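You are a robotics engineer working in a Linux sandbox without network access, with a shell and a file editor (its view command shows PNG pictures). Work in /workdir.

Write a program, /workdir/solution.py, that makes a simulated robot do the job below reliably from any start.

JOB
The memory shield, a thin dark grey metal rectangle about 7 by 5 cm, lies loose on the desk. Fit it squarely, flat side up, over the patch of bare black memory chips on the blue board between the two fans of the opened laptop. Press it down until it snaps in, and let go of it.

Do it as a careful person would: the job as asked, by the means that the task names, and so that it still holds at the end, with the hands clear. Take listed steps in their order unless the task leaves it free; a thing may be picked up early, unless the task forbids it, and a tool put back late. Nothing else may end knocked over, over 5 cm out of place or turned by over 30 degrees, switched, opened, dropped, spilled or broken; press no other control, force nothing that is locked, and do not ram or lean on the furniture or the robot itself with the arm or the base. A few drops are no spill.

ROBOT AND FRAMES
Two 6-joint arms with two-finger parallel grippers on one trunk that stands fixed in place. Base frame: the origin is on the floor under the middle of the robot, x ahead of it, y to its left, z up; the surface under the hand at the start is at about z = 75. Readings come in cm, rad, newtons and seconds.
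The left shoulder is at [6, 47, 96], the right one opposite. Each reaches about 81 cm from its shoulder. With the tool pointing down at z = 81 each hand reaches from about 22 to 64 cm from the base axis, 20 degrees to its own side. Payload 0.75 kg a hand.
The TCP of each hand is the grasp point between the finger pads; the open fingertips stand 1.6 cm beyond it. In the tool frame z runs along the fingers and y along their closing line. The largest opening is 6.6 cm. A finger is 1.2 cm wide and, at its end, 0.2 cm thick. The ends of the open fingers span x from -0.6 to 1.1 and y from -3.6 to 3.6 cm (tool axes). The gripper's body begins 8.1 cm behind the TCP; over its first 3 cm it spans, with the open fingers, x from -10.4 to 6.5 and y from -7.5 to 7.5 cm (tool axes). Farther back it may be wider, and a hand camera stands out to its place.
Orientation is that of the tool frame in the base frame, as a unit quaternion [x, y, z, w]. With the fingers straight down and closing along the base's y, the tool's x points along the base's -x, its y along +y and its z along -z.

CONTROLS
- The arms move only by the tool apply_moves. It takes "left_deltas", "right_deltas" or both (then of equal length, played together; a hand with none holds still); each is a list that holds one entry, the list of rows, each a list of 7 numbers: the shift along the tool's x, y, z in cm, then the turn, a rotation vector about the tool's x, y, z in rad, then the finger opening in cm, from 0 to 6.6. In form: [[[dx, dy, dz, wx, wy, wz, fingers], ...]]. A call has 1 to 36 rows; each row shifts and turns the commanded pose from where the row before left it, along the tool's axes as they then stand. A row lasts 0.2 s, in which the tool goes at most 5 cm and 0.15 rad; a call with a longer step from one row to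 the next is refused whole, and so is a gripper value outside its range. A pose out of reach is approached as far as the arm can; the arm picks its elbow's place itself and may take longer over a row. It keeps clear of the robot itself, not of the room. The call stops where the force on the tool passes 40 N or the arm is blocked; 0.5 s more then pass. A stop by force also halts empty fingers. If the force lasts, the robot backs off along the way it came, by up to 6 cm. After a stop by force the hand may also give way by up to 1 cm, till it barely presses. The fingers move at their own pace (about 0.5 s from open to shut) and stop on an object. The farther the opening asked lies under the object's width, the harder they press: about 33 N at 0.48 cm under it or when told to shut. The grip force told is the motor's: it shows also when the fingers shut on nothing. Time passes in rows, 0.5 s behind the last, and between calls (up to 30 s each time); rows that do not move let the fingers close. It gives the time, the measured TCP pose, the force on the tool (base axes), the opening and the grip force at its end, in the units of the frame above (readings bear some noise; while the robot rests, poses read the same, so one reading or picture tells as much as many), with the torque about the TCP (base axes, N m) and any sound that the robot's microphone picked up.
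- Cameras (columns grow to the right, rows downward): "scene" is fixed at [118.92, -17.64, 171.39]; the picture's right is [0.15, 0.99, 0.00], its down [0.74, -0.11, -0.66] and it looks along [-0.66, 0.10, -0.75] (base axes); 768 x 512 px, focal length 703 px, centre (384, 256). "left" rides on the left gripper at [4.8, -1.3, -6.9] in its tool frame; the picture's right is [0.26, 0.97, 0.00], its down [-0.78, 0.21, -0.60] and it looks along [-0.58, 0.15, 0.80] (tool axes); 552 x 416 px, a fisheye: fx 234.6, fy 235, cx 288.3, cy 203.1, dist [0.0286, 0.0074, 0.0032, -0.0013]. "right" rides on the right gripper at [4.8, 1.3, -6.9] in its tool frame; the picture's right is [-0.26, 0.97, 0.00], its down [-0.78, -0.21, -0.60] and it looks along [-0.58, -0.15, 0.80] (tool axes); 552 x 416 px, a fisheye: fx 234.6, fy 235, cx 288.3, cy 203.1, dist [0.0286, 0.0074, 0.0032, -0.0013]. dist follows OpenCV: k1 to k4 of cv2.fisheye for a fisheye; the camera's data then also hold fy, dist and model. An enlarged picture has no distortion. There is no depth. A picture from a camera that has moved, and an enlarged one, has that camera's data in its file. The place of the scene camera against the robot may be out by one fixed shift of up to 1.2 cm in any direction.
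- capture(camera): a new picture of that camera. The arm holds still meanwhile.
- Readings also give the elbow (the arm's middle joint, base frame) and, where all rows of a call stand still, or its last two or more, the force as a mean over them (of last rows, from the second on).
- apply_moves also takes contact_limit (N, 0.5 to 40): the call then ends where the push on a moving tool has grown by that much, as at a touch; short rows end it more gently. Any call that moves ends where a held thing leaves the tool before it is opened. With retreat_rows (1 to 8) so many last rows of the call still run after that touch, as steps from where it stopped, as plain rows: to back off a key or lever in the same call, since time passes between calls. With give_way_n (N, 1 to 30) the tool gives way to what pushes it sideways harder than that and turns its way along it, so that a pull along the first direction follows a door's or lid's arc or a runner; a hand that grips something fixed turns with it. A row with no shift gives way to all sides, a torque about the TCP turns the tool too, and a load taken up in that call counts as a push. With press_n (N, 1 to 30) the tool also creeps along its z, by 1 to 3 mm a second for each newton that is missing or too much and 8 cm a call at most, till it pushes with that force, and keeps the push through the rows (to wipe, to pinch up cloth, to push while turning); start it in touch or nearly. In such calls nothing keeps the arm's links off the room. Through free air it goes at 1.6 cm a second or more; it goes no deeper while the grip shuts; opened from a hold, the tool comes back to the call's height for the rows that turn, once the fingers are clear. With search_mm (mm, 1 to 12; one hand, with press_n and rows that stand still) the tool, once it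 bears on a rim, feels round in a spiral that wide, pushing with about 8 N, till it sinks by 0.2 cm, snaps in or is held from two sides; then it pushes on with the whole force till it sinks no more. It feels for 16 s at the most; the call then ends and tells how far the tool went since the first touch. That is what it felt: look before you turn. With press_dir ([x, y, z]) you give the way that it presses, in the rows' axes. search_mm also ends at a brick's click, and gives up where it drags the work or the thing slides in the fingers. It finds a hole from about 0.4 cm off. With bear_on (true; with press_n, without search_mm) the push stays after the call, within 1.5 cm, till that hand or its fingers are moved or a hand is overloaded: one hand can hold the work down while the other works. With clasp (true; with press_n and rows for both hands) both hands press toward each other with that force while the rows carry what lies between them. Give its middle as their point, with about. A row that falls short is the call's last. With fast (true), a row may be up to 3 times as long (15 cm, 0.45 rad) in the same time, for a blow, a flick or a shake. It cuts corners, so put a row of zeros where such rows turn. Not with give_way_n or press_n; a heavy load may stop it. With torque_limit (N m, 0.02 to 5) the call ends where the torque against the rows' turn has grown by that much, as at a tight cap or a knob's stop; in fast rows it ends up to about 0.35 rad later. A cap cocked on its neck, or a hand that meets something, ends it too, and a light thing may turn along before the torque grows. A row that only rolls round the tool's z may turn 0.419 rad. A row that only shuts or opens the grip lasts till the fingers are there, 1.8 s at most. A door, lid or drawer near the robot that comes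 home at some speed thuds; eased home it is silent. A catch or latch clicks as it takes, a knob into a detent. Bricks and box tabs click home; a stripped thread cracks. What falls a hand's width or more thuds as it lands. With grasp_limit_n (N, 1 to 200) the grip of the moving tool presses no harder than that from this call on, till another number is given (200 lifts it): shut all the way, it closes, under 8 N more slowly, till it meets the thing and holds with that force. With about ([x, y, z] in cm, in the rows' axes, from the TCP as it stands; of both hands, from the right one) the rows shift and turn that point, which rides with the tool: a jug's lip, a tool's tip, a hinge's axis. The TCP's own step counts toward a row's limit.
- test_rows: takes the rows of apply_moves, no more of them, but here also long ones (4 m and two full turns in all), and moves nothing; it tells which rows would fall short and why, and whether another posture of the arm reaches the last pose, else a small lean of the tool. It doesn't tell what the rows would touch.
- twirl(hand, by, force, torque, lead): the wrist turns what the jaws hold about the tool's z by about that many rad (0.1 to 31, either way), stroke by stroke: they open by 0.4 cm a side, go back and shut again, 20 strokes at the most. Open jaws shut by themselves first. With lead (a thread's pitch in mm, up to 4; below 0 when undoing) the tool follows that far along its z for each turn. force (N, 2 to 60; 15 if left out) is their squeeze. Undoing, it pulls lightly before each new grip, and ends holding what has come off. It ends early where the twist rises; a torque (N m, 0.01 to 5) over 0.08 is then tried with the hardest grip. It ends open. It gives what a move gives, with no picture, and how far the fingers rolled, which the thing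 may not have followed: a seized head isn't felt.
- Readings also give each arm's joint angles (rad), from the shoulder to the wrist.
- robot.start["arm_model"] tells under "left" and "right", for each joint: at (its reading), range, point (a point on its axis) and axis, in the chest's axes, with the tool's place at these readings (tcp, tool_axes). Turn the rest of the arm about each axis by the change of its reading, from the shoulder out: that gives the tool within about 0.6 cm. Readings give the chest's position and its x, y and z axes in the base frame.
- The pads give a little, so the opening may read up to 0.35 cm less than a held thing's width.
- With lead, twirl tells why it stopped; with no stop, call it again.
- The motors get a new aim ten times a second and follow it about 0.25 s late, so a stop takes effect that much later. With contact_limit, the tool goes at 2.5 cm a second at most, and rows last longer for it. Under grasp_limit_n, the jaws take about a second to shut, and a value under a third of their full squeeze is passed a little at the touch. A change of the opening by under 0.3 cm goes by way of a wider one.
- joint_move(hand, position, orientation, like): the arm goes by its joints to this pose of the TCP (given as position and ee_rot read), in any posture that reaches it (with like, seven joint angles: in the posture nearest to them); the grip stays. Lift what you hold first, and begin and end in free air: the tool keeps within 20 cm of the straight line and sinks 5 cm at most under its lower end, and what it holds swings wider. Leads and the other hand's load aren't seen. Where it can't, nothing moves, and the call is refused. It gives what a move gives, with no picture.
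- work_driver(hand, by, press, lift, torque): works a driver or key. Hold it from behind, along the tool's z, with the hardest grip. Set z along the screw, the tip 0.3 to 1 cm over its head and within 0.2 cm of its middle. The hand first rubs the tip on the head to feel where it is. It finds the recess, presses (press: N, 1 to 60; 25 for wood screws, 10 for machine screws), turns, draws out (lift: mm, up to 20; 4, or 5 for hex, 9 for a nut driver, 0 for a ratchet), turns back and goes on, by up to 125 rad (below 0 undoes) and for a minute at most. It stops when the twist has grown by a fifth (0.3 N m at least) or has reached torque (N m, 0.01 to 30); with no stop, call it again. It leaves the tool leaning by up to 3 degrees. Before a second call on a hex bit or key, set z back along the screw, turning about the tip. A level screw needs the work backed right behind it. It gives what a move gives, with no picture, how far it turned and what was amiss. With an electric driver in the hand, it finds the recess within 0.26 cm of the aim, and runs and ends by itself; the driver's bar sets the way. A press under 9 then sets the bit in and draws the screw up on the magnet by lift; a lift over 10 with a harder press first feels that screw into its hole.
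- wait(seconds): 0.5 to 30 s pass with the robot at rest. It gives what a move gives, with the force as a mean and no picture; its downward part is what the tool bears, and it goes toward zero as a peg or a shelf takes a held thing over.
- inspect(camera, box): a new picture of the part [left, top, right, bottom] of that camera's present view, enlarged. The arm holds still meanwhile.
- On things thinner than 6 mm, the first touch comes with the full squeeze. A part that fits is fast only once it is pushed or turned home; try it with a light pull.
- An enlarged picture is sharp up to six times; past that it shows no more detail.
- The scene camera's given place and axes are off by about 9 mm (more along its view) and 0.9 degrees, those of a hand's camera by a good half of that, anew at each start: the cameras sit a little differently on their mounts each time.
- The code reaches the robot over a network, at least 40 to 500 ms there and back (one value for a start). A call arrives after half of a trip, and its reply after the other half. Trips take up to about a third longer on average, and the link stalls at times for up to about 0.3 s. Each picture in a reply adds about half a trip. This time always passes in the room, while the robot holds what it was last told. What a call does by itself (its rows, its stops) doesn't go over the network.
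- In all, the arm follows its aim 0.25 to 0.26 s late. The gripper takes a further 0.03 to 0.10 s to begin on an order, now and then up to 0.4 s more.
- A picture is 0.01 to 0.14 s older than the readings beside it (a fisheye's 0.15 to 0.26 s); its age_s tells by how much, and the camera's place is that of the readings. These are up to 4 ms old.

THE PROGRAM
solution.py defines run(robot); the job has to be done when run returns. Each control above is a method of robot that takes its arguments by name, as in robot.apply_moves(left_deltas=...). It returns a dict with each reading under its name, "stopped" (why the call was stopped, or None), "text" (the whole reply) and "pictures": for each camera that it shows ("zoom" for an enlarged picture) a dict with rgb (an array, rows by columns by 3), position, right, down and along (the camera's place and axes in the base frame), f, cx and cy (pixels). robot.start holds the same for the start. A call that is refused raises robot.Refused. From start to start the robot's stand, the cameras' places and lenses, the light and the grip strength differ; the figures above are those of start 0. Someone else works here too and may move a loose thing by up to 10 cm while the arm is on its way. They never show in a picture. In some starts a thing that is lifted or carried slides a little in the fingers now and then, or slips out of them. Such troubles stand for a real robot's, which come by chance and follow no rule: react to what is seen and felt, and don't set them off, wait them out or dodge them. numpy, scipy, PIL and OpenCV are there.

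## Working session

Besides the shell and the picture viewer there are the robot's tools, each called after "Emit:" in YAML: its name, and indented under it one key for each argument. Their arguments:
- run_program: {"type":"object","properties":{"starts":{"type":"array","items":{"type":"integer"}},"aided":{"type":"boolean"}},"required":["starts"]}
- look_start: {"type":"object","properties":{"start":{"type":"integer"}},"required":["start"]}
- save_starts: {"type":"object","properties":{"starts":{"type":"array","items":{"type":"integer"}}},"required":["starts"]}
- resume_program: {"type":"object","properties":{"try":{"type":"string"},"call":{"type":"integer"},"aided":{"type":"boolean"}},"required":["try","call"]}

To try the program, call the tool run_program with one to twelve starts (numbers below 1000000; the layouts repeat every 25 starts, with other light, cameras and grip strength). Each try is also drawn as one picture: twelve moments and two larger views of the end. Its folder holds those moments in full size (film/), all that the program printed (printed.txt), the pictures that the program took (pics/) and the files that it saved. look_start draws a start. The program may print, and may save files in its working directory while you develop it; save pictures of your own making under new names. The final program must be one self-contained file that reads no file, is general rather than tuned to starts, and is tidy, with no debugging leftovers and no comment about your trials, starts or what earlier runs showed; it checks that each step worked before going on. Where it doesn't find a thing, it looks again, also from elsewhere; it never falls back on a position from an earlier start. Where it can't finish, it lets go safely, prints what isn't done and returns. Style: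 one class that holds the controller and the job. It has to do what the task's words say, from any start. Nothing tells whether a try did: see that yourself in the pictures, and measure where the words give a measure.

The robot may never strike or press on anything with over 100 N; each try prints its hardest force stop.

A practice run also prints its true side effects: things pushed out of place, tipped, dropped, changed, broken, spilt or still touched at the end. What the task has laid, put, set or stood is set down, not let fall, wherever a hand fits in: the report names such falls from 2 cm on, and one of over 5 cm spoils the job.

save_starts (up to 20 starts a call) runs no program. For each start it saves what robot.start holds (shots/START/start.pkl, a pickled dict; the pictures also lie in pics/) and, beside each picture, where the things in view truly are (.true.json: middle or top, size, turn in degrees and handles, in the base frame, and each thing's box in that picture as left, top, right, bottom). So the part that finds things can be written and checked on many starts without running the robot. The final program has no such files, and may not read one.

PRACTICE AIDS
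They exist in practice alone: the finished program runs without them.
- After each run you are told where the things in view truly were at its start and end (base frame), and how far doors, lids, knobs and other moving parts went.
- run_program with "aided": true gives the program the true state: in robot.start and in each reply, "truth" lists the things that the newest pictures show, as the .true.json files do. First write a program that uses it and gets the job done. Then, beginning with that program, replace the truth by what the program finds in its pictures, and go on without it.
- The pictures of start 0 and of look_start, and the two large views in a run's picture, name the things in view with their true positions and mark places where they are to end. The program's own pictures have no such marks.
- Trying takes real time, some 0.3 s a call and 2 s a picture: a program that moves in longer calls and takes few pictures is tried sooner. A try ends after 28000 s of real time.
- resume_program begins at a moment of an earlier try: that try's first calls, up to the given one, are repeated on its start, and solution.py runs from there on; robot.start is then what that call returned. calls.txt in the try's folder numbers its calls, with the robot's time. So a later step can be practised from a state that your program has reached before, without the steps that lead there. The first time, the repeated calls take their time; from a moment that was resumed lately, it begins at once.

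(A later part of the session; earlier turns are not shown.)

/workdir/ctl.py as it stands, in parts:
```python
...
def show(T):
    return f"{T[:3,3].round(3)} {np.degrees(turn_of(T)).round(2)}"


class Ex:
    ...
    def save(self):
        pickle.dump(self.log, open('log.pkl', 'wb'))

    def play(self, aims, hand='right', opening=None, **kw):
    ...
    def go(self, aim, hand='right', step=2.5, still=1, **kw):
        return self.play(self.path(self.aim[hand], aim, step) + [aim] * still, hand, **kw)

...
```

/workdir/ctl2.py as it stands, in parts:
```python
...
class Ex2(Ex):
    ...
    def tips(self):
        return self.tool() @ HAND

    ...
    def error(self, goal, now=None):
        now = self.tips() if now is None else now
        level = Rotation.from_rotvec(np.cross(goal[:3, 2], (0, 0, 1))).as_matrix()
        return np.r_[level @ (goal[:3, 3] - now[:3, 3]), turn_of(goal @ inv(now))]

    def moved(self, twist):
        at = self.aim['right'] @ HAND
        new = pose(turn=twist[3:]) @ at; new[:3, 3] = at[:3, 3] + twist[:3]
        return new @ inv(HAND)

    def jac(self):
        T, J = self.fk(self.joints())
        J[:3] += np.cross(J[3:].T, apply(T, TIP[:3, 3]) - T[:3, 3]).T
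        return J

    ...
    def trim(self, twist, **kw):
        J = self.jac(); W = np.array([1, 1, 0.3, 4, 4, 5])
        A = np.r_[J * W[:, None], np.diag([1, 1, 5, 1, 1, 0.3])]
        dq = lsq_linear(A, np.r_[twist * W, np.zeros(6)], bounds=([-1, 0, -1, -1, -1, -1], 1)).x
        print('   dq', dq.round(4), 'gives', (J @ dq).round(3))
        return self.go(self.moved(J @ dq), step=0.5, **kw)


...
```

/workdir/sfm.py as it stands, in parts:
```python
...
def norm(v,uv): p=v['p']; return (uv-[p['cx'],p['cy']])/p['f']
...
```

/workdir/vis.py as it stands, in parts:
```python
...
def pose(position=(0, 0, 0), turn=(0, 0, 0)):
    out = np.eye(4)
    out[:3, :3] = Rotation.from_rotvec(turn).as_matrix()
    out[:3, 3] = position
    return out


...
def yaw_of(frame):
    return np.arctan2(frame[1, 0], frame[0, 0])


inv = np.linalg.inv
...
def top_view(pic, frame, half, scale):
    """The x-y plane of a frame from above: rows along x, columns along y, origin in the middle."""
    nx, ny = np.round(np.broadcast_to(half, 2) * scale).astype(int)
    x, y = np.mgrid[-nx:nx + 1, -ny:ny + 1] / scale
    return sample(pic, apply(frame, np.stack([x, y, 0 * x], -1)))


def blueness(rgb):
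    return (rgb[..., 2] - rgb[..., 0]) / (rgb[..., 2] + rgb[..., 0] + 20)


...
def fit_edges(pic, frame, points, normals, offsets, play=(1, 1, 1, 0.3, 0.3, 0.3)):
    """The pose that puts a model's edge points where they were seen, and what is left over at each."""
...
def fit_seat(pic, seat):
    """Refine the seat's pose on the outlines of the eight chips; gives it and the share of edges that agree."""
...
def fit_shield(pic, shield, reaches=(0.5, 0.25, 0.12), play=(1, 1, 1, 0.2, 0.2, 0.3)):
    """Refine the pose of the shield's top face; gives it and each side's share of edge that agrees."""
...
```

View /workdir/v/a.png

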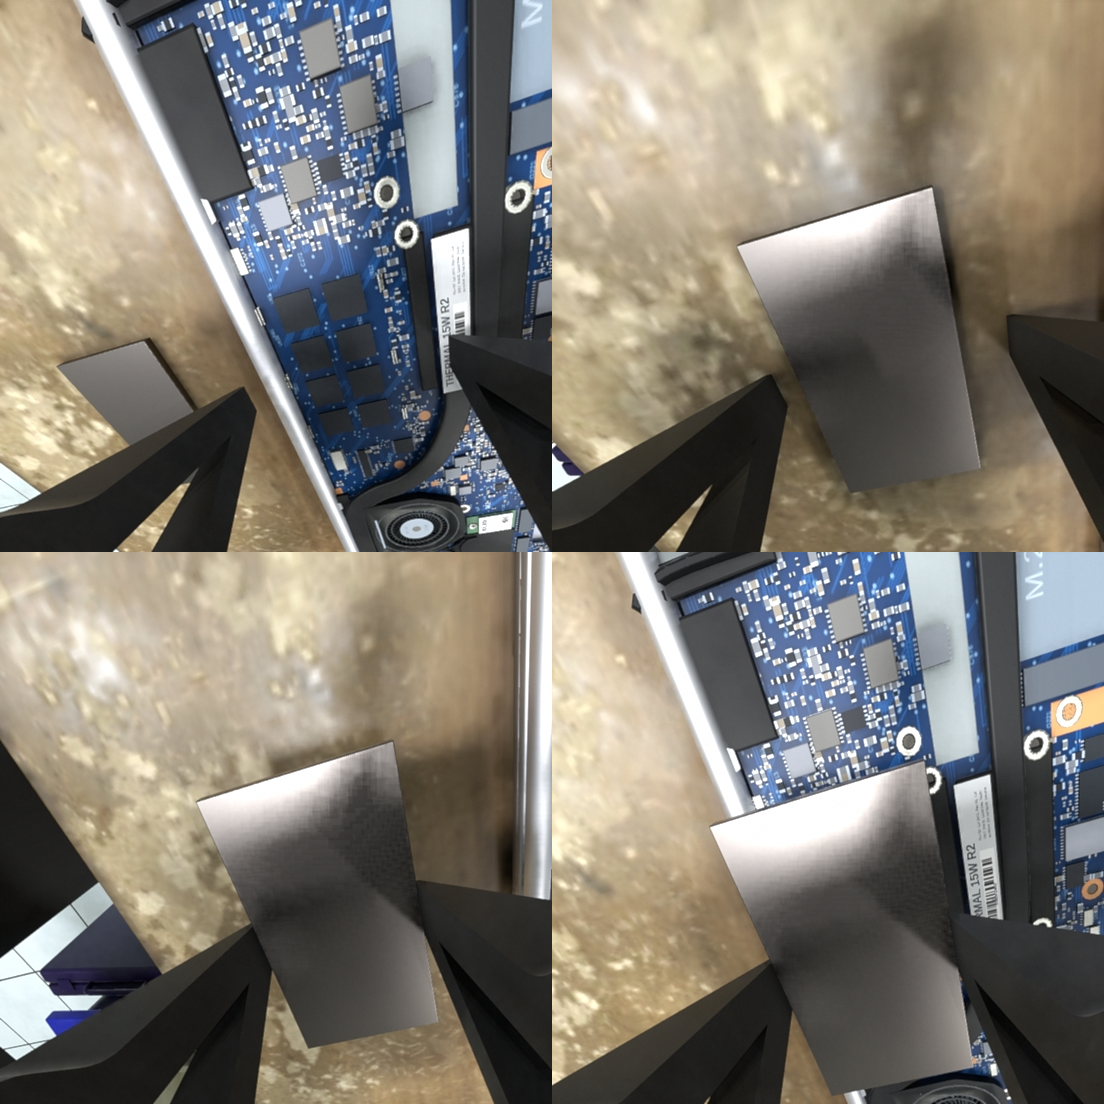

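```bash
cd /workdir && cat >> vis.py <<'E'


MAP_SCALE, MAP_HALF, PATCH = 40, np.array([5, 11]), 14


def board_map(pic, seat):
    view, seen = top_view(pic, seat, MAP_HALF, MAP_SCALE)
    return cv2.GaussianBlur(view.mean(2), (0, 0), 0.8), blueness(view), seen


def learn_board(pic, seat):
    """Small patches of the blue board around the seat, with their places in the seat's frame."""
    grey, blue, seen = board_map(pic, seat)
    size = (2 * PATCH + 1,) * 2
    usable = (cv2.blur((blue > 0.15).astype(np.float32), size) > 0.3) & (cv2.erode(seen.astype(np.uint8), np.ones(size), borderValue=0) > 0)
    corners = cv2.goodFeaturesToTrack(grey, 300, 0.02, PATCH, mask=usable.astype(np.uint8), blockSize=9)
    cells = np.zeros((0, 2), int) if corners is None else corners[:, 0, ::-1].astype(int)
    return [(cell, grey[cell[0] - PATCH:cell[0] + PATCH + 1, cell[1] - PATCH:cell[1] + PATCH + 1]) for cell in cells]


def match_patch(grey, cell, patch, reach):
    low = np.maximum(cell - PATCH - reach, 0)
    window = grey[low[0]:cell[0] + PATCH + reach + 1, low[1]:cell[1] + PATCH + reach + 1]
    scores = cv2.matchTemplate(window, patch, cv2.TM_CCOEFF_NORMED)
    row, column = np.unravel_index(scores.argmax(), scores.shape)
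    if scores.max() < 0.75 or not (0 < row < scores.shape[0] - 1 and 0 < column < scores.shape[1] - 1):
        return np.full(2, np.nan)
    lines = np.array([scores[row - 1:row + 2, column], scores[row, column - 1:column + 2]])
    return low + PATCH + (row, column) + (lines[:, 2] - lines[:, 0]) / (4 * lines[:, 1] - 2 * lines[:, 0] - 2 * lines[:, 2] + 1e-9)


def fit_board(pic, seat, patches):
    """Refine the seat's pose on the learnt patches, with the chips hidden; gives it and how many agree."""
    cells = np.array([cell for cell, _ in patches])
    for reach in (50, 10, 4):
        grey = board_map(pic, seat)[0]
        shifts = (np.array([match_patch(grey, cell, patch, reach) for cell, patch in patches]) - cells) / MAP_SCALE
        company = np.linalg.norm(shifts[:, None] - shifts, axis=2) < 0.25
        found = company[company.sum(1).argmax()]
        if found.sum() < 12:
            return seat, 0
        points = np.repeat(np.c_[cells[found] / MAP_SCALE - MAP_HALF, np.zeros(found.sum())], 2, 0)
        seat, misses = fit_edges(pic, seat, points, np.tile(np.eye(3)[:2], (found.sum(), 1)), shifts[found].ravel(), (1, 1, 1, 0.01, 0.01, 0.1))
    return seat, int((np.hypot(misses[::2], misses[1::2]) < 0.03).sum())
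E
cat > t_b.py <<'E'
import pickle,time
exec(open('vis.py').read()); exec(open('ctl.py').read())
L=pickle.load(open('runs/009_start2/log.pkl','rb'))
S=L[-1][1]; ref=S['ref']; rs=S['refseat']
P=learn_board(ref,rs); print(len(P))
v=top_view(ref,rs,MAP_HALF,MAP_SCALE)[0].astype(np.uint8).copy()
for c,_ in P: cv2.circle(v,(int(c[1]),int(c[0])),3,(255,0,0),-1)
pics=[(t,r['pictures']['zoom']) for t,r,_ in L if t in('zoom','ref','over')]
for t,p in pics[:6]+pics[-1:]:
    t0=time.time(); s,n=fit_board(p,rs,P); print(t,n,show(s),round(time.time()-t0,2))
    if t!='over':
        s2,a=fit_seat(p,s); print('     chips rel',show(inv(s)@s2),round(a,2))
v2=top_view(p,s,MAP_HALF,MAP_SCALE)[0].astype(np.uint8)
cv2.imwrite('v/a.png',np.vstack([v,v2])[...,::-1])
E
python3 t_b.py
```

```text
196
zoom 182 [43.395 -0.98  76.241] [ 0.84  2.77 -3.48] 0.82
     chips rel [-0.    -0.009  0.024] [ 0.08 -0.35  0.01] 0.96
zoom 106 [43.396 -0.982 76.254] [ 0.85  2.72 -3.5 ] 0.82
     chips rel [ 0.002 -0.01   0.018] [-0.1  -0.24  0.03] 0.98
zoom 111 [43.499 -1.007 76.295] [ 0.74  2.65 -3.52] 0.8
     chips rel [ 0.005 -0.012  0.009] [-0.04 -0.19  0.04] 0.98
zoom 114 [43.566 -0.99  76.294] [ 0.72  2.53 -3.53] 0.76
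     chips rel [ 0.005 -0.011  0.003] [ 0.01 -0.1   0.01] 0.98
zoom 120 [43.527 -1.005 76.304] [ 0.7   2.59 -3.5 ] 0.81
     chips rel [ 0.008 -0.006  0.009] [ 0.04 -0.02 -0.  ] 0.93
ref 196 [43.535 -1.011 76.314] [ 0.77  2.56 -3.51] 0.77
     chips rel [ 0.006 -0.012 -0.004] [ 0.22 -0.34  0.01] 0.95
over 63 [43.397 -0.981 76.281] [ 0.73  2.82 -3.44] 0.82
```

View /workdir/v/a.png

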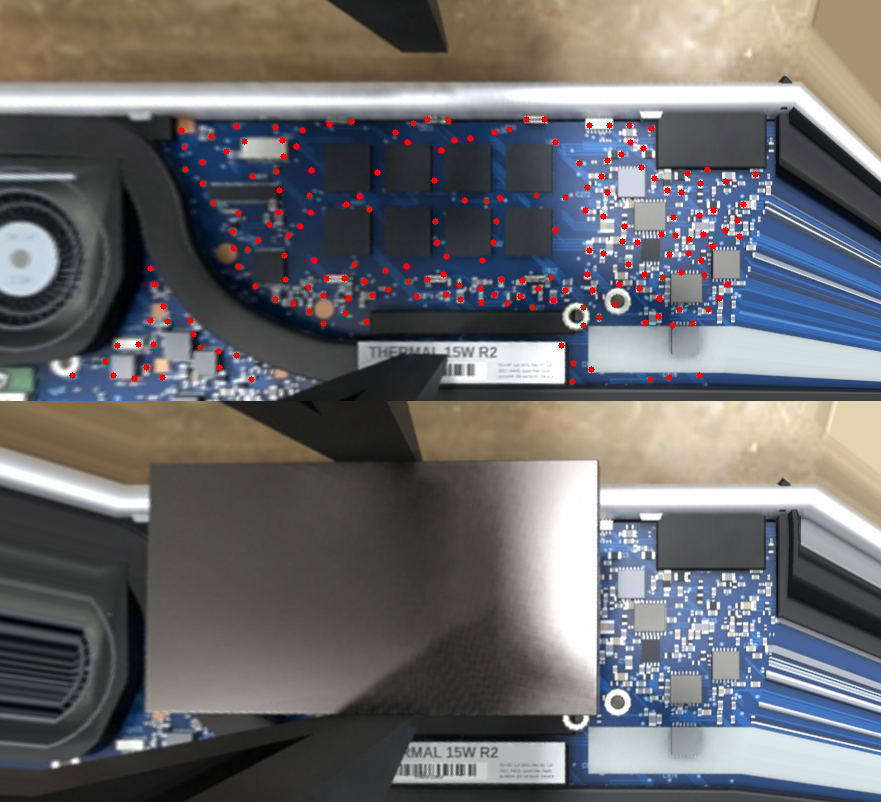

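```bash
cd /workdir && cat > r2.py <<'E'

def resumed(robot, path):
    S = pickle.load(open(path, 'rb'))[-1][1]
    e = Ex2(robot, S['model'], (S['lens'], S['mount'])); e.aim = S['aim']; e.opening['right'] = 3.3
    return e, S


def run(robot):
    print(robot.start.keys())
    robot.start.update(robot.wait(seconds=0.5))
    e, S = resumed(robot, '/workdir/runs/009_start2/log.pkl')
    P = learn_board(S['ref'], S['refseat']); seat = S['refseat']; held = S['held']

    def measure(tag, inhand=True):
        nonlocal seat, held, top
        pic = e.view(seat, (8, 12), tag)
        seat, n = fit_board(pic, seat, P)
        top, ag = fit_shield(pic, e.tips() @ held if inhand else top)
        if inhand: held = inv(e.tips()) @ top
        print(tag, n, ag.round(2), 'shield in seat', show(inv(seat) @ top), '| in tips', show(inv(e.tips()) @ top), '| tips', show(inv(seat) @ e.tips()))
    top = None
    measure('a')
    for h in (2.5, 1.6, 1.2, 1.0, 0.8, 0.6, 0.45):
        e.trim(e.error(seat @ pose((0, 0, h)), top)); measure(f'h{h}')
    for k in range(3):
        e.trim(np.array([0, 0, -0.3, 0, 0, 0])); measure('push')
    e.play([e.aim['right']] * 3, opening=4.5); measure('open', False)
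    e.go(pose((0, 0, 4.5)) @ e.aim['right']); measure('up', False)
    e.save()
E
cat vis.py ctl.py ctl2.py r2.py > solution.py
```

```text
(no output)
```

Emit:
resume_program:
  try: "009_start2"
  call: 39
  aided: true

```text
start 2: the program ran to its end; ended at 69 s after 26 calls; force stops 0; side effects: none; picture: runs/010_start2/film.png
truly, at the start (base frame, cm): opened laptop middle [51.9, -2.0, 76.1], turned 90.0 degrees; left laptop fan middle [45.1, -10.8, 76.4], turned to -0.0 degrees (shut 0.0, open 360.0); wireless card middle [49.1, -11.7, 76.2], turned 90.0 degrees; right laptop fan middle [45.0, 10.7, 76.4], turned to -0.0 degrees (shut 0.0, open 360.0); memory shield middle [35.0, -2.0, 75.2], turned -90.0 degrees; laptop battery middle [39.7, -39.4, 75.3], turned -166.0 degrees; opened laptop's lid middle [52.0, -2.0, 75.2], turned to -0.0 degrees (shut 0.0, open 130.0); drive's plug middle [44.7, -47.1, 75.4], turned -180.0 degrees; touchpad module middle [58.8, -0.1, 76.0], turned 90.0 degrees; drive lead middle [55.1, -47.2, 75.4]; adapter's barrel plug middle [50.3, -53.1, 78.5], turned 0.0 degrees; USB cable middle [58.7, -47.2, 76.8]; grey parts tray middle [69.4, -34.5, 75.9], turned -90.0 degrees
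truly, at the end (base frame, cm): opened laptop middle [51.6, -2.1, 76.1], turned 90.0 degrees; memory shield middle [43.7, -1.3, 76.3], turned -91.0 degrees; opened laptop's lid middle [51.6, -2.1, 75.2], turned to -0.0 degrees (shut 0.0, open 130.0); left laptop fan middle [44.8, -10.9, 76.4], turned to 0.0 degrees (shut 0.0, open 360.0); wireless card middle [48.8, -11.9, 76.2], turned 90.0 degrees; tiny screw middle [54.9, -4.5, 75.9], turned 90.0 degrees; right laptop fan middle [44.5, 10.5, 76.4], turned to 0.0 degrees (shut 0.0, open 360.0); tiny screw middle [54.9, 4.2, 75.9], turned 90.0 degrees; touchpad module middle [58.5, -0.1, 76.0], turned 90.0 degrees; precision screwdriver middle [75.0, -6.5, 75.9], turned -90.0 degrees; laptop battery middle [39.7, -39.4, 75.3], turned -166.0 degrees; grey parts tray middle [69.4, -34.5, 75.9], turned -90.0 degrees
truly, parts that move: left laptop fan turns from 0 (shut) to 360 (open) degrees: -0 at the start, -0 to -0 on the way, 0 at the end; right laptop fan turns from 0 (shut) to 360 (open) degrees: -0 at the start, -0 to -0 on the way, 0 at the end; opened laptop's lid turns from 0 (shut) to 130 (open) degrees: -0 at the start, -0 to -0 on the way, -0 at the end
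5] [ 0.82 -0.84 -0.47]
   dq [ 0.003  0.     0.003 -0.004  0.002 -0.001] gives [-0.139 -0.064 -0.126 -0.007  0.     0.004]
  move right lag [-0.05 -0.03  1.2 ] at [43.71, -1.31, 78.01] F [-9.6, -11.8, -1.3] w 3.85 32.4 
h0.6 90 [0.93 1.   1.   0.93] shield in seat [0.144 0.044 0.644] [-0.44  0.57 -0.23] | in tips [ 0.084 -0.29   0.58 ] [-1.56  1.56  0.37] | tips [0.074 0.346 0.069] [ 1.11 -0.99 -0.6 ]
   dq [ 0.003  0.002  0.003 -0.003 -0.001 -0.001] gives [-0.139 -0.025 -0.189 -0.005  0.     0.004]
  move right lag [-0.21  0.02  1.05] at [43.73, -1.37, 77.97] F [20.1, 22.3, 7.3] w 3.85 32.0 
h0.45 90 [1.   1.   1.   0.93] shield in seat [ 0.144 -0.086  0.647] [-0.62  0.32 -0.28] | in tips [ 0.067 -0.23   0.58 ] [-1.12  1.33  0.35] | tips [0.091 0.149 0.068] [ 0.5  -1.01 -0.63]
   dq [ 0.     0.005  0.     0.    -0.005 -0.   ] gives [ 0.     0.    -0.298 -0.     0.     0.   ]
  move right lag [-0.21  0.01  0.75] at [43.73, -1.36, 77.97] F [5.8, 4.8, 7.3] w 3.85 32.0 
push 91 [0.97 1.   1.   0.93] shield in seat [ 0.144 -0.086  0.646] [-0.67  0.36 -0.25] | in tips [ 0.062 -0.238  0.589] [-1.2   1.36  0.39] | tips [0.095 0.158 0.059] [ 0.52 -1.01 -0.64]
   dq [ 0.     0.005  0.     0.    -0.005 -0.   ] gives [ 0.     0.    -0.298 -0.     0.     0.   ]
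  move right lag [-0.21 -0.01  0.46] at [43.74, -1.34, 77.97] F [7.0, 5.9, 10.7] w 3.85 32.5 
push 90 [1.   1.   1.   0.93] shield in seat [ 0.147 -0.067  0.644] [-0.68  0.21 -0.27] | in tips [ 0.064 -0.224  0.589] [-1.37  1.35  0.35] | tips [0.097 0.165 0.057] [ 0.69 -1.15 -0.61]
   dq [ 0.     0.005  0.     0.    -0.005 -0.   ] gives [ 0.     0.    -0.298 -0.     0.     0.   ]
  move right lag [-0.22 -0.02  0.15] at [43.75, -1.33, 77.98] F [3.5, 4.4, 13.4] w 3.85 32.2 
push 90 [1.   1.   1.   0.93] shield in seat [ 0.163 -0.023  0.634] [-0.6   0.38 -0.18] | in tips [ 0.073 -0.195  0.562] [-1.34  1.51  0.28] | tips [0.103 0.18  0.073] [ 0.74 -1.13 -0.46]
  move right lag [-0.46  0.01  0.13] at [43.99, -1.36, 78.0] F [-18.0, -23.8, 10.3] w 4.43 0.0 
open 109 [0.97 0.83 1.   0.93] shield in seat [ 0.569 -0.047  0.493] [ 0.65 -0.02 -0.81] | in tips [-0.024 -0.227  0.383] [-0.04  1.14 -0.01] | tips [0.603 0.184 0.113] [ 0.68 -1.17 -0.81]
  move right lag [0.45 0.8  3.82] at [43.08, -2.15, 78.81] F [-2.9, -4.3, -8.6] w 4.43 0.1 
up 89 [0.73 1.   1.   0.97] shield in seat [ 0.451 -0.109  0.49 ] [ 0.59 -0.46 -1.47] | in tips [ 0.65   0.474 -0.359] [ 2.72 -1.39 -0.44] | tips [-0.202 -0.557  0.877] [-2.12  0.96 -1.03]
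```

```bash
cd /workdir && cat runs/010_start2/printed.txt | cut -c1-220 | head -24; python3 - <<'E'
import pickle,cv2,numpy as np
L=pickle.load(open('runs/010_start2/log.pkl','rb'))
ims=[list(r['pictures'].values())[0]['rgb'] for t,r,_ in L if t in('h1.0','h0.45','open','up')]
cv2.imwrite('v/a.png',np.vstack([np.hstack(ims[:2]),np.hstack(ims[2:])])[...,::-1])
E
```

```text
dict_keys(['stopped', 'text', 'time_s', 'left_position', 'left_ee_rot', 'left_force', 'left_torque', 'left_grip_width', 'left_finger_force', 'left_joint angles', 'left_elbow', 'right_position', 'right_ee_rot', 'right_for
a 71 [1.   0.97 1.   1.  ] shield in seat [0.358 0.362 3.365] [ 0.66 -0.4  -0.19] | in tips [ 0.041 -0.229  0.556] [-1.04  1.48  0.17] | tips [0.337 0.608 2.815] [ 1.7  -1.89 -0.37]
   dq [ 0.002  0.013  0.003 -0.001  0.01  -0.002] gives [-0.374 -0.332 -0.856 -0.02   0.015  0.004]
  move right lag [ 0.04 -0.04  1.33] at [43.67, -1.26, 79.78] F [9.8, 11.3, 3.0] w 3.85 32.2 
h2.5 82 [1.   0.97 0.8  0.93] shield in seat [0.127 0.083 2.506] [-0.47 -0.33 -0.06] | in tips [ 0.057 -0.204  0.535] [-1.43  0.95  0.46] | tips [0.084 0.297 1.973] [ 0.96 -1.29 -0.51]
   dq [-0.002  0.014  0.002  0.009 -0.008 -0.005] gives [-0.127 -0.069 -0.896 -0.001  0.012  0.001]
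  move right lag [0.12 0.07 1.31] at [43.48, -1.44, 78.9] F [-22.2, -26.1, 1.0] w 3.85 31.8 
h1.6 87 [0.9 1.  1.  1. ] shield in seat [-0.119 -0.146  1.567] [-1.03  0.57  0.37] | in tips [ 0.054 -0.185  0.574] [-1.25  1.17  0.38] | tips [-0.167  0.041  0.993] [ 0.21 -0.6  -0.01]
   dq [-0.001  0.005  0.002  0.003 -0.016  0.005] gives [ 0.133  0.144 -0.358  0.008 -0.004 -0.007]
  move right lag [0.17 0.   1.29] at [43.56, -1.24, 78.56] F [-22.2, -26.0, 1.6] w 3.85 32.0 
h1.2 89 [0.97 1.   1.   1.  ] shield in seat [-0.048  0.042  1.233] [-0.38  0.29  0.19] | in tips [ 0.051 -0.27   0.571] [-0.89  0.68  0.45] | tips [-0.094  0.317  0.665] [ 0.51 -0.38 -0.26]
   dq [-0.001  0.003  0.002 -0.    -0.004  0.002] gives [ 0.049 -0.04  -0.229 -0.    -0.    -0.003]
  move right lag [0.2  0.02 1.21] at [43.57, -1.3, 78.41] F [-18.3, -20.5, 3.9] w 3.85 32.0 
h1.0 86 [0.83 1.   1.   1.  ] shield in seat [-0.026  0.009  1.095] [-0.21  0.31  0.16] | in tips [ 0.059 -0.201  0.607] [-0.62  0.6   0.35] | tips [-0.081  0.215  0.489] [ 0.42 -0.29 -0.18]
   dq [ 0.     0.004  0.001 -0.002 -0.006  0.003] gives [ 0.028 -0.008 -0.291 -0.001 -0.002 -0.003]
  move right lag [ 0.07 -0.07  1.25] at [43.73, -1.21, 78.08] F [9.0, 12.1, 2.7] w 3.85 32.3 
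h0.8 92 [1.   1.   1.   0.93] shield in seat [0.143 0.083 0.73 ] [-0.41  0.62 -0.23] | in tips [ 0.066 -0.219  0.548] [-1.23  1.45  0.25] | tips [0.087 0.31  0.185] [ 0.82 -0.84 -0.47]
   dq [ 0.003  0.     0.003 -0.004  0.002 -0.001] gives [-0.139 -0.064 -0.126 -0.007  0.     0.004]
  move right lag [-0.05 -0.03  1.2 ] at [43.71, -1.31, 78.01] F [-9.6, -11.8, -1.3] w 3.85 32.4 
h0.6 90 [0.93 1.   1.   0.93] shield in seat [0.144 0.044 0.644] [-0.44  0.57 -0.23] | in tips [ 0.084 -0.29   0.58 ] [-1.56  1.56  0.37] | tips [0.074 0.346 0.069] [ 1.11 -0.99 -0.6 ]
   dq [ 0.003  0.002  0.003 -0.003 -0.001 -0.001] gives [-0.139 -0.025 -0.189 -0.005  0.     0.004]
  move right lag [-0.21  0.02  1.05] at [43.73, -1.37, 77.97] F [20.1, 22.3, 7.3] w 3.85 32.0 
h0.45 90 [1.   1.   1.   0.93] shield in seat [ 0.144 -0.086  0.647] [-0.62  0.32 -0.28] | in tips [ 0.067 -0.23   0.58 ] [-1.12  1.33  0.35] | tips [0.091 0.149 0.068] [ 0.5  -1.01 -0.63]
   dq [ 0.     0.005  0.     0.    -0.005 -0.   ] gives [ 0.     0.    -0.298 -0.     0.     0.   ]
```

View /workdir/v/a.png

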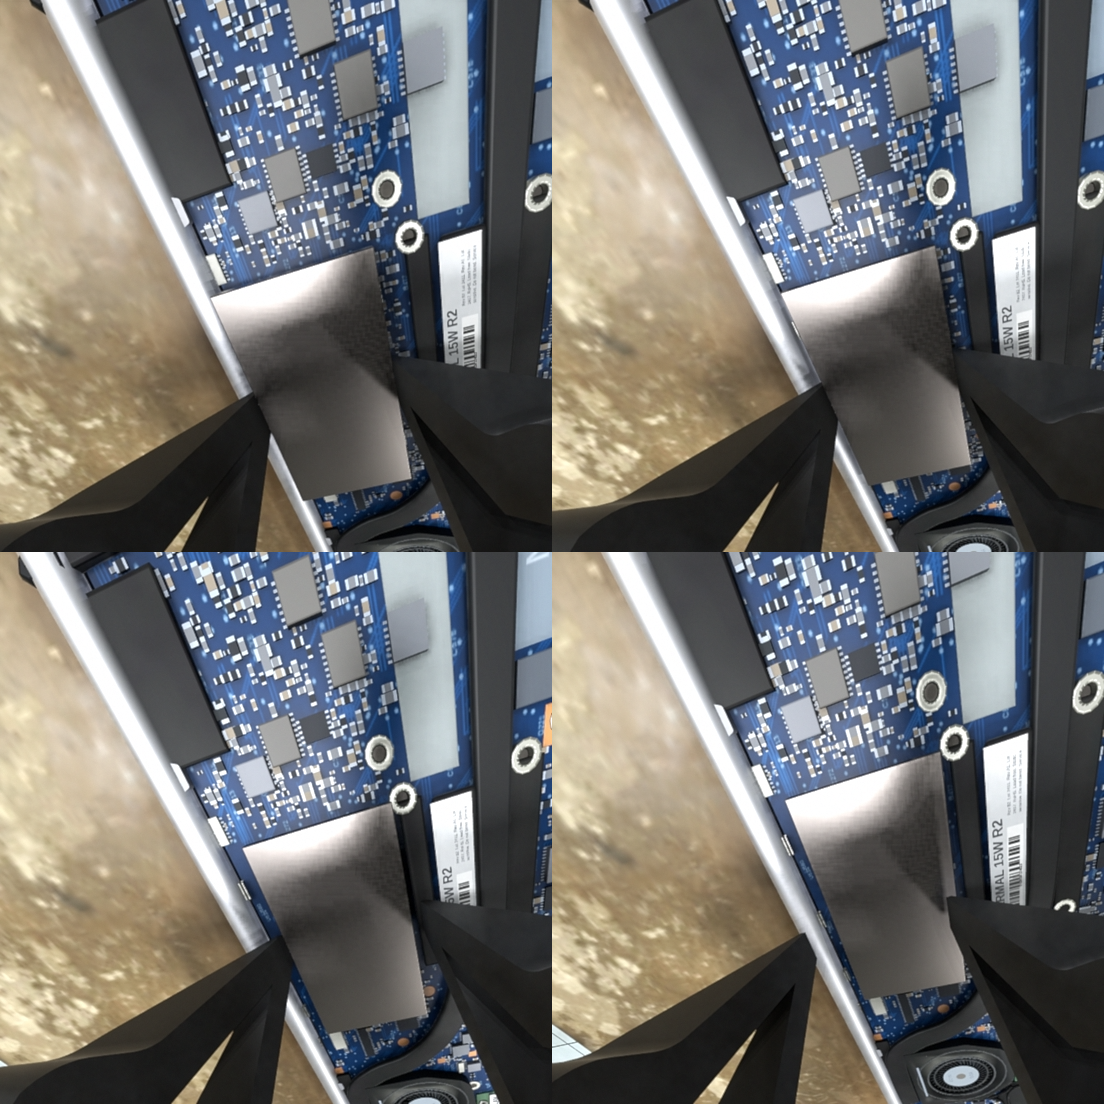

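```bash
cd /workdir && tail -3 runs/010_start2/calls.txt && cat >> ctl2.py <<'E'


def resumed(robot, first, last):
    S = pickle.load(open(f'/workdir/runs/{first}/log.pkl', 'rb'))[-1][1]
    e = Ex2(robot, S['model'], (S['lens'], S['mount'])); e.aim = S['aim']
    e.state = robot.wait(seconds=0.5)
    e.aim['right'] = [x for x in pickle.load(open(f'/workdir/runs/{last}/log.pkl', 'rb')) if x[0] == 'move'][-1][2]
    e.opening['right'] = 3.3 if e.state['right_finger_force'] > 5 else e.state['right_grip_width']
    e.P = learn_board(S['ref'], S['refseat']); e.seat = S['refseat']; e.held = S['held']
    return e


def measure(e, tag, inhand=False, shield=True):
    pic = e.view(e.seat, (7, 9), tag)
    old = e.seat
    e.seat, n = fit_board(pic, e.seat, e.P)
    ag = np.zeros(4)
    if not inhand: e.top = e.seat @ inv(old) @ e.top
    if shield:
        e.top, ag = fit_shield(pic, e.tips() @ e.held if inhand else e.top)
    if inhand: e.held = inv(e.tips()) @ e.top
    print(tag, n, ag.round(2), 'shield in seat', show(inv(e.seat) @ e.top), '| tips', show(inv(e.seat) @ e.tips()), ('| held ' + show(e.held)) if inhand else '')
E
cat > r3.py <<'E'

def run(robot):
    e = resumed(robot, '009_start2', '010_start2')
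    e.top = e.seat @ pose((0.45, -0.1, 0.45))
    measure(e, 'a')
    e.go(pose((0, 0, 2)) @ e.aim['right'], opening=0.0)
    e.go(pose((0, 0, -3.5)) @ e.aim['right'])
    measure(e, 'b')
    for h in (1.2, 0.5):
        e.trim(e.error(e.top @ pose((0, 0, h)))); measure(e, 'c')
    for k in range(8):
        e.trim(np.array([0, 0, -0.5, 0, 0, 0])); measure(e, 'push')
    e.go(pose((0, 0, 7)) @ e.aim['right']); measure(e, 'up')
    e.save()
E
cat vis.py ctl.py ctl2.py r3.py > solution.py
```

```text
63 65.9 s inspect
64 68.2 s apply_moves
65 68.4 s inspect
```

Emit:
resume_program:
  try: "010_start2"
  call: 65

```text
start 2: the program ran to its end; ended at 98 s after 27 calls; force stops 1, the hardest at 40 N; side effects: none; picture: runs/011_start2/film.png
truly, at the start (base frame, cm): opened laptop middle [51.9, -2.0, 76.1], turned 90.0 degrees; left laptop fan middle [45.1, -10.8, 76.4], turned to -0.0 degrees (shut 0.0, open 360.0); wireless card middle [49.1, -11.7, 76.2], turned 90.0 degrees; right laptop fan middle [45.0, 10.7, 76.4], turned to -0.0 degrees (shut 0.0, open 360.0); memory shield middle [35.0, -2.0, 75.2], turned -90.0 degrees; laptop battery middle [39.7, -39.4, 75.3], turned -166.0 degrees; opened laptop's lid middle [52.0, -2.0, 75.2], turned to -0.0 degrees (shut 0.0, open 130.0); drive's plug middle [44.7, -47.1, 75.4], turned -180.0 degrees; touchpad module middle [58.8, -0.1, 76.0], turned 90.0 degrees; drive lead middle [55.1, -47.2, 75.4]; adapter's barrel plug middle [50.3, -53.1, 78.5], turned 0.0 degrees; USB cable middle [58.7, -47.2, 76.8]; grey parts tray middle [69.4, -34.5, 75.9], turned -90.0 degrees
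truly, at the end (base frame, cm): opened laptop middle [51.6, -2.1, 76.1], turned 90.0 degrees; memory shield middle [44.3, -0.6, 76.3], turned -91.0 degrees; opened laptop's lid middle [51.7, -2.1, 75.2], turned to -0.0 degrees (shut 0.0, open 130.0); left laptop fan middle [44.9, -10.9, 76.4], turned to 0.0 degrees (shut 0.0, open 360.0); tiny screw middle [55.0, -4.5, 75.9], turned 90.0 degrees; right laptop fan middle [44.6, 10.6, 76.4], turned to 0.0 degrees (shut 0.0, open 360.0); wireless card middle [48.8, -11.8, 76.2], turned 90.0 degrees; tiny screw middle [54.9, 4.2, 75.9], turned 90.0 degrees; touchpad module middle [58.5, -0.1, 76.0], turned 90.0 degrees; tiny screw middle [62.1, -4.4, 75.9], turned 90.0 degrees; laptop battery middle [39.7, -39.4, 75.3], turned -166.0 degrees; tweezers leaf middle [84.7, 4.2, 75.4], turned to -0.0 degrees (shut 0.0, open 4.0); grey parts tray middle [69.4, -34.5, 75.9], turned -90.0 degrees
truly, parts that move: left laptop fan turns from 0 (shut) to 360 (open) degrees: -0 at the start, -0 to -0 on the way, 0 at the end; right laptop fan turns from 0 (shut) to 360 (open) degrees: -0 at the start, -0 to -0 on the way, 0 at the end; opened laptop's lid turns from 0 (shut) to 130 (open) degrees: -0 at the start, -0 to -0 on the way, -0 at the end; tweezers leaf turns from 0 (shut) to 4 (open) degrees: -0 at the start, -0 to -0 on the way, -0 at the end
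33 10.32 -3.17] | tips [0.917 0.009 0.51 ] [ 4.8   3.75 -1.76] 
   dq [ 0.     0.008  0.     0.    -0.007 -0.001] gives [ 0.     0.    -0.497 -0.001  0.001  0.   ]
  move right lag [-0.07 -0.12  0.37] at [44.36, -1.64, 78.41] F [3.0, 1.4, 9.7] w 0.0 25.8 
push 37 [0.17 0.13 1.   0.77] shield in seat [ 0.454 -0.039 -0.102] [12.52 10.95 -3.39] | tips [0.93  0.06  0.458] [ 4.89  4.04 -1.75] 
   dq [ 0.     0.008  0.     0.    -0.007 -0.001] gives [ 0.     0.    -0.497 -0.001  0.001  0.   ]
  move right lag [-0.11 -0.17 -0.11] at [44.4, -1.59, 78.4] F [-19.6, -20.8, 11.7] w 0.0 26.2 
push 36 [0.17 0.13 1.   0.8 ] shield in seat [ 0.503  0.029 -0.074] [12.54 10.64 -3.22] | tips [0.955 0.106 0.473] [ 4.78  3.8  -1.73] 
   dq [ 0.     0.008  0.     0.    -0.007 -0.001] gives [ 0.     0.    -0.497 -0.001  0.001  0.   ]
  move right lag [-0.18 -0.28 -0.61] at [44.47, -1.48, 78.4] F [-14.5, -16.6, 16.3] w 0.0 25.8 
push 34 [0.17 0.13 1.   0.77] shield in seat [ 0.571  0.108 -0.108] [12.57 10.02 -2.91] | tips [1.041 0.201 0.475] [ 5.08  3.55 -1.75] 
   dq [ 0.     0.008  0.     0.    -0.007 -0.001] gives [ 0.     0.    -0.497 -0.001  0.001  0.   ]
  move right lag [-0.29 -0.37 -1.09] at [44.59, -1.39, 78.38] F [-19.4, -21.1, 20.1] w 0.0 25.5 
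push 34 [0.17 0.13 1.   0.87] shield in seat [ 0.683  0.243 -0.097] [13.24 10.01 -2.76] | tips [1.149 0.308 0.467] [ 5.38  3.4  -1.58] 
   dq [ 0.     0.008  0.     0.    -0.007 -0.001] gives [ 0.     0.    -0.497 -0.001  0.001  0.   ]
  move right lag [-0.41 -0.53 -1.6 ] at [44.71, -1.23, 78.4] F [-7.3, -8.7, 23.8] w 0.0 25.7 
push 28 [0.53 0.1  0.67 0.83] shield in seat [ 0.834  0.386 -0.215] [12.55  7.29 -1.03] | tips [1.261 0.483 0.511] [ 5.8   3.14 -1.54] 
   dq [ 0.     0.008  0.     0.    -0.007 -0.001] gives [ 0.     0.    -0.497 -0.001  0.     0.   ]
  move right lag [0. 0. 0.] at [44.79, -1.04, 78.48] F [9.5, 10.8, 1.3] w 0.0 0.0 ['stops so far: 1, the hardest at 40 N', 'stopped in row 2 (right hand): the force on the tool passed its limit at 40 N (the readings are from after the stop); the commanded pose is now the measured one']
push 28 [0.4  0.33 1.   0.73] shield in seat [ 1.003  0.547 -0.186] [12.64  7.56 -1.35] | tips [1.376 0.731 0.563] [ 5.92  2.87 -1.46] 
  move right lag [0.23 0.28 1.65] at [44.56, -1.32, 83.83] F [4.0, 4.0, -5.4] w 0.0 0.0 ['stops so far: 1, the hardest at 40 N']
up 30 [1.  0.1 1.  0.1] shield in seat [ 1.017  0.655 -0.181] [20.07  1.94 -0.7 ] | tips [1.068 0.404 5.901] [ 5.71  4.01 -1.84]
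```

```bash
cd /workdir && cat runs/011_start2/printed.txt | cut -c1-220 | head -16; python3 - <<'E'
import pickle,cv2,numpy as np
L=pickle.load(open('runs/011_start2/log.pkl','rb'))
ims=[list(r['pictures'].values())[0]['rgb'] for t,r,_ in L if t in('a','b','c','push','up')]
ims=[ims[i] for i in (0,1,3,5,-2,-1)]
cv2.imwrite('v/a.png',np.vstack([np.hstack(ims[:3]),np.hstack(ims[3:])])[...,::-1])
E
```

```text
a 57 [0.8  1.   1.   0.93] shield in seat [ 0.449 -0.136  0.474] [ 0.5  -0.42 -1.93] | tips [-0.239 -0.541  0.93 ] [-2.04  0.75 -0.95] 
  move right lag [0.4  0.61 3.75] at [43.13, -1.96, 80.88] F [3.8, 3.8, -7.6] w 0.0 25.5 
  move right lag [0.12 0.27 1.83] at [43.41, -1.62, 79.3] F [13.5, 16.2, 1.1] w 0.0 25.7 
b 41 [0.73 0.6  1.   1.  ] shield in seat [ 0.492 -0.123  0.412] [ 2.28  5.64 -1.98] | tips [0.148 0.09  1.567] [-0.13 -0.83 -0.95] 
   dq [-0.048  0.004 -0.006  0.108  0.005 -0.046] gives [ 0.423 -0.303  0.079  0.069  0.083 -0.02 ]
  move right lag [0.19 0.14 1.5 ] at [43.88, -1.9, 79.66] F [-2.2, -2.6, 2.4] w 0.0 25.5 
c 35 [0.73 0.6  1.   0.97] shield in seat [ 0.509 -0.16   0.348] [-1.46  9.1  -1.67] | tips [ 0.463 -0.222  1.697] [ 3.96  3.73 -2.22] 
   dq [-0.008  0.028 -0.024  0.015  0.001 -0.019] gives [ 0.197  0.008 -0.882  0.009  0.012  0.009]
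  move right lag [0.1  0.05 1.3 ] at [44.19, -1.82, 78.97] F [-25.0, -25.3, 1.5] w 0.0 25.7 
c 37 [0.23 0.5  1.   0.87] shield in seat [ 0.467 -0.138  0.111] [ 5.91 10.71 -2.78] | tips [ 0.746 -0.132  1.032] [ 4.26  4.13 -1.86] 
   dq [ 0.     0.008  0.     0.    -0.007 -0.001] gives [ 0.     0.    -0.497 -0.001  0.001  0.   ]
  move right lag [0.12 0.1  1.15] at [44.17, -1.87, 78.63] F [-17.2, -19.5, 2.9] w 0.0 26.0 
push 39 [0.27 0.23 1.   0.83] shield in seat [ 0.463 -0.121  0.006] [ 8.46 10.53 -2.73] | tips [ 0.734 -0.176  0.649] [ 4.36  4.31 -1.87] 
   dq [ 0.     0.008  0.     0.    -0.007 -0.001] gives [ 0.     0.    -0.497 -0.001  0.001  0.   ]
  move right lag [-0.04 -0.07  0.83] at [44.33, -1.69, 78.45] F [1.7, 1.3, 6.0] w 0.0 25.8 
push 38 [0.23 0.13 1.   0.77] shield in seat [ 0.46  -0.067 -0.051] [12.33 10.32 -3.17] | tips [0.917 0.009 0.51 ] [ 4.8   3.75 -1.76] 
```

View /workdir/v/a.png

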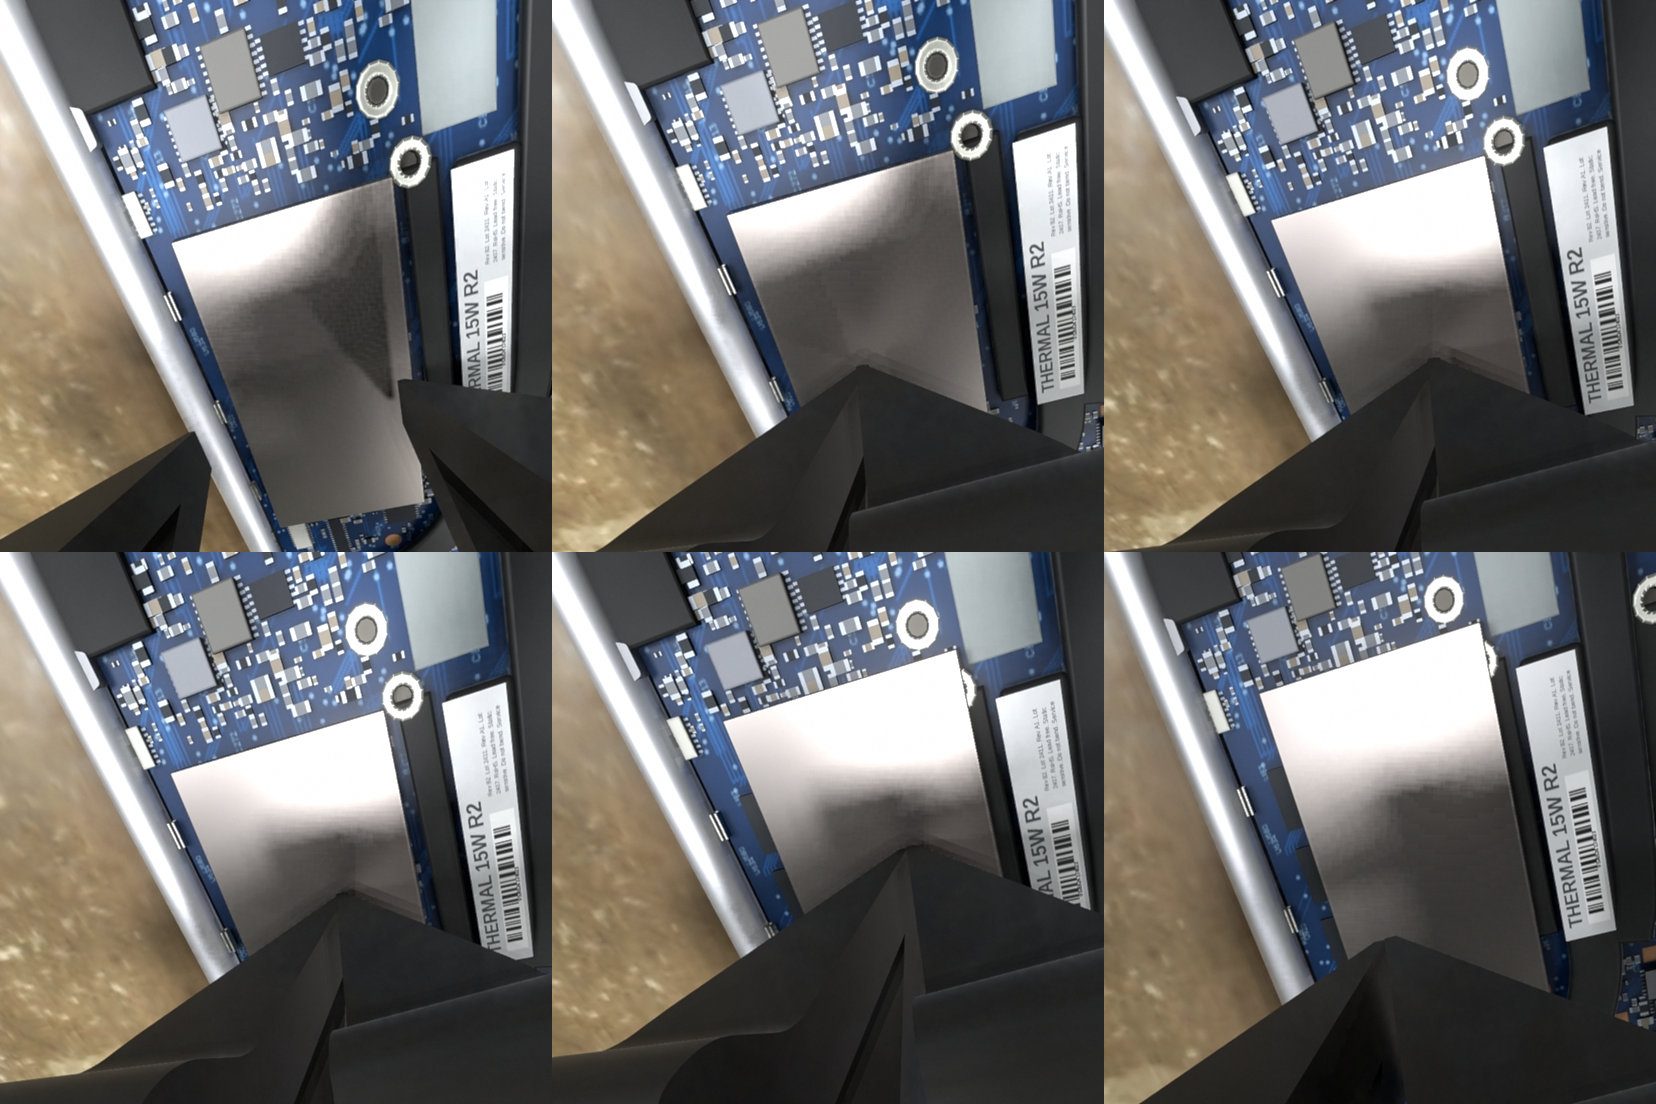

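```bash
cd /workdir && python3 - <<'E'
s=open('ctl2.py').read()
i=s.index('def measure')
s=s[:i]+'''def flat(seat, top, z):
    r = inv(seat) @ top
    return seat @ pose((r[0, 3], r[1, 3], z), (0, 0, yaw_of(r)))


def measure(e, tag, inhand=False, z=0.47):
    pic = e.view(e.seat, (7, 9), tag)
    old = e.seat
    e.seat, n = fit_board(pic, e.seat, e.P)
    if inhand:
        e.top, ag = fit_shield(pic, e.tips() @ e.held); e.held = inv(e.tips()) @ e.top
    else:
        e.top, ag = fit_shield(pic, flat(e.seat, e.seat @ inv(old) @ e.top, z), play=(1, 1, 1e-3, 1e-4, 1e-4, 0.3))
    print(tag, n, ag.round(2), 'shield in seat', show(inv(e.seat) @ e.top), '| tips', show(inv(e.seat) @ e.tips()), ('| held ' + show(e.held)) if inhand else '')


def bear(e, depth, **kw):
    J = e.jac()
    return e.go(e.moved(J[:, 1] * depth / -J[2, 1]), step=0.3, **kw)
'''
open('ctl2.py','w').write(s)
E
cat > r3.py <<'E'

def run(robot):
    e = resumed(robot, '009_start2', '010_start2')
    e.top = e.seat @ pose((0.45, -0.1, 0.45))
    measure(e, 'a')
    e.go(pose((0, 0, 2)) @ e.aim['right'], opening=2.4)
    e.go(pose((0, 0, -3.5)) @ e.aim['right'])
    measure(e, 'b')
    for h in (0.6, 0.2):
        e.trim(e.error(e.top @ pose((0, 0, h)))); measure(e, 'c')
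    for k in range(4):
        bear(e, 0.6); measure(e, 'push')
    for k in range(10):
        err = e.error(e.seat @ pose((0, 0, 0.47)), e.top); err[2:5] = 0
        err *= min(1, 0.1 / np.linalg.norm(err[:2]))
        e.go(e.moved(err)); measure(e, 'drag')
        if 'click' in e.state['text']: break
    e.go(pose((0, 0, 7)) @ e.aim['right']); measure(e, 'up')
    e.save()
E
cat vis.py ctl.py ctl2.py r3.py > solution.py
```

```text
(no output)
```

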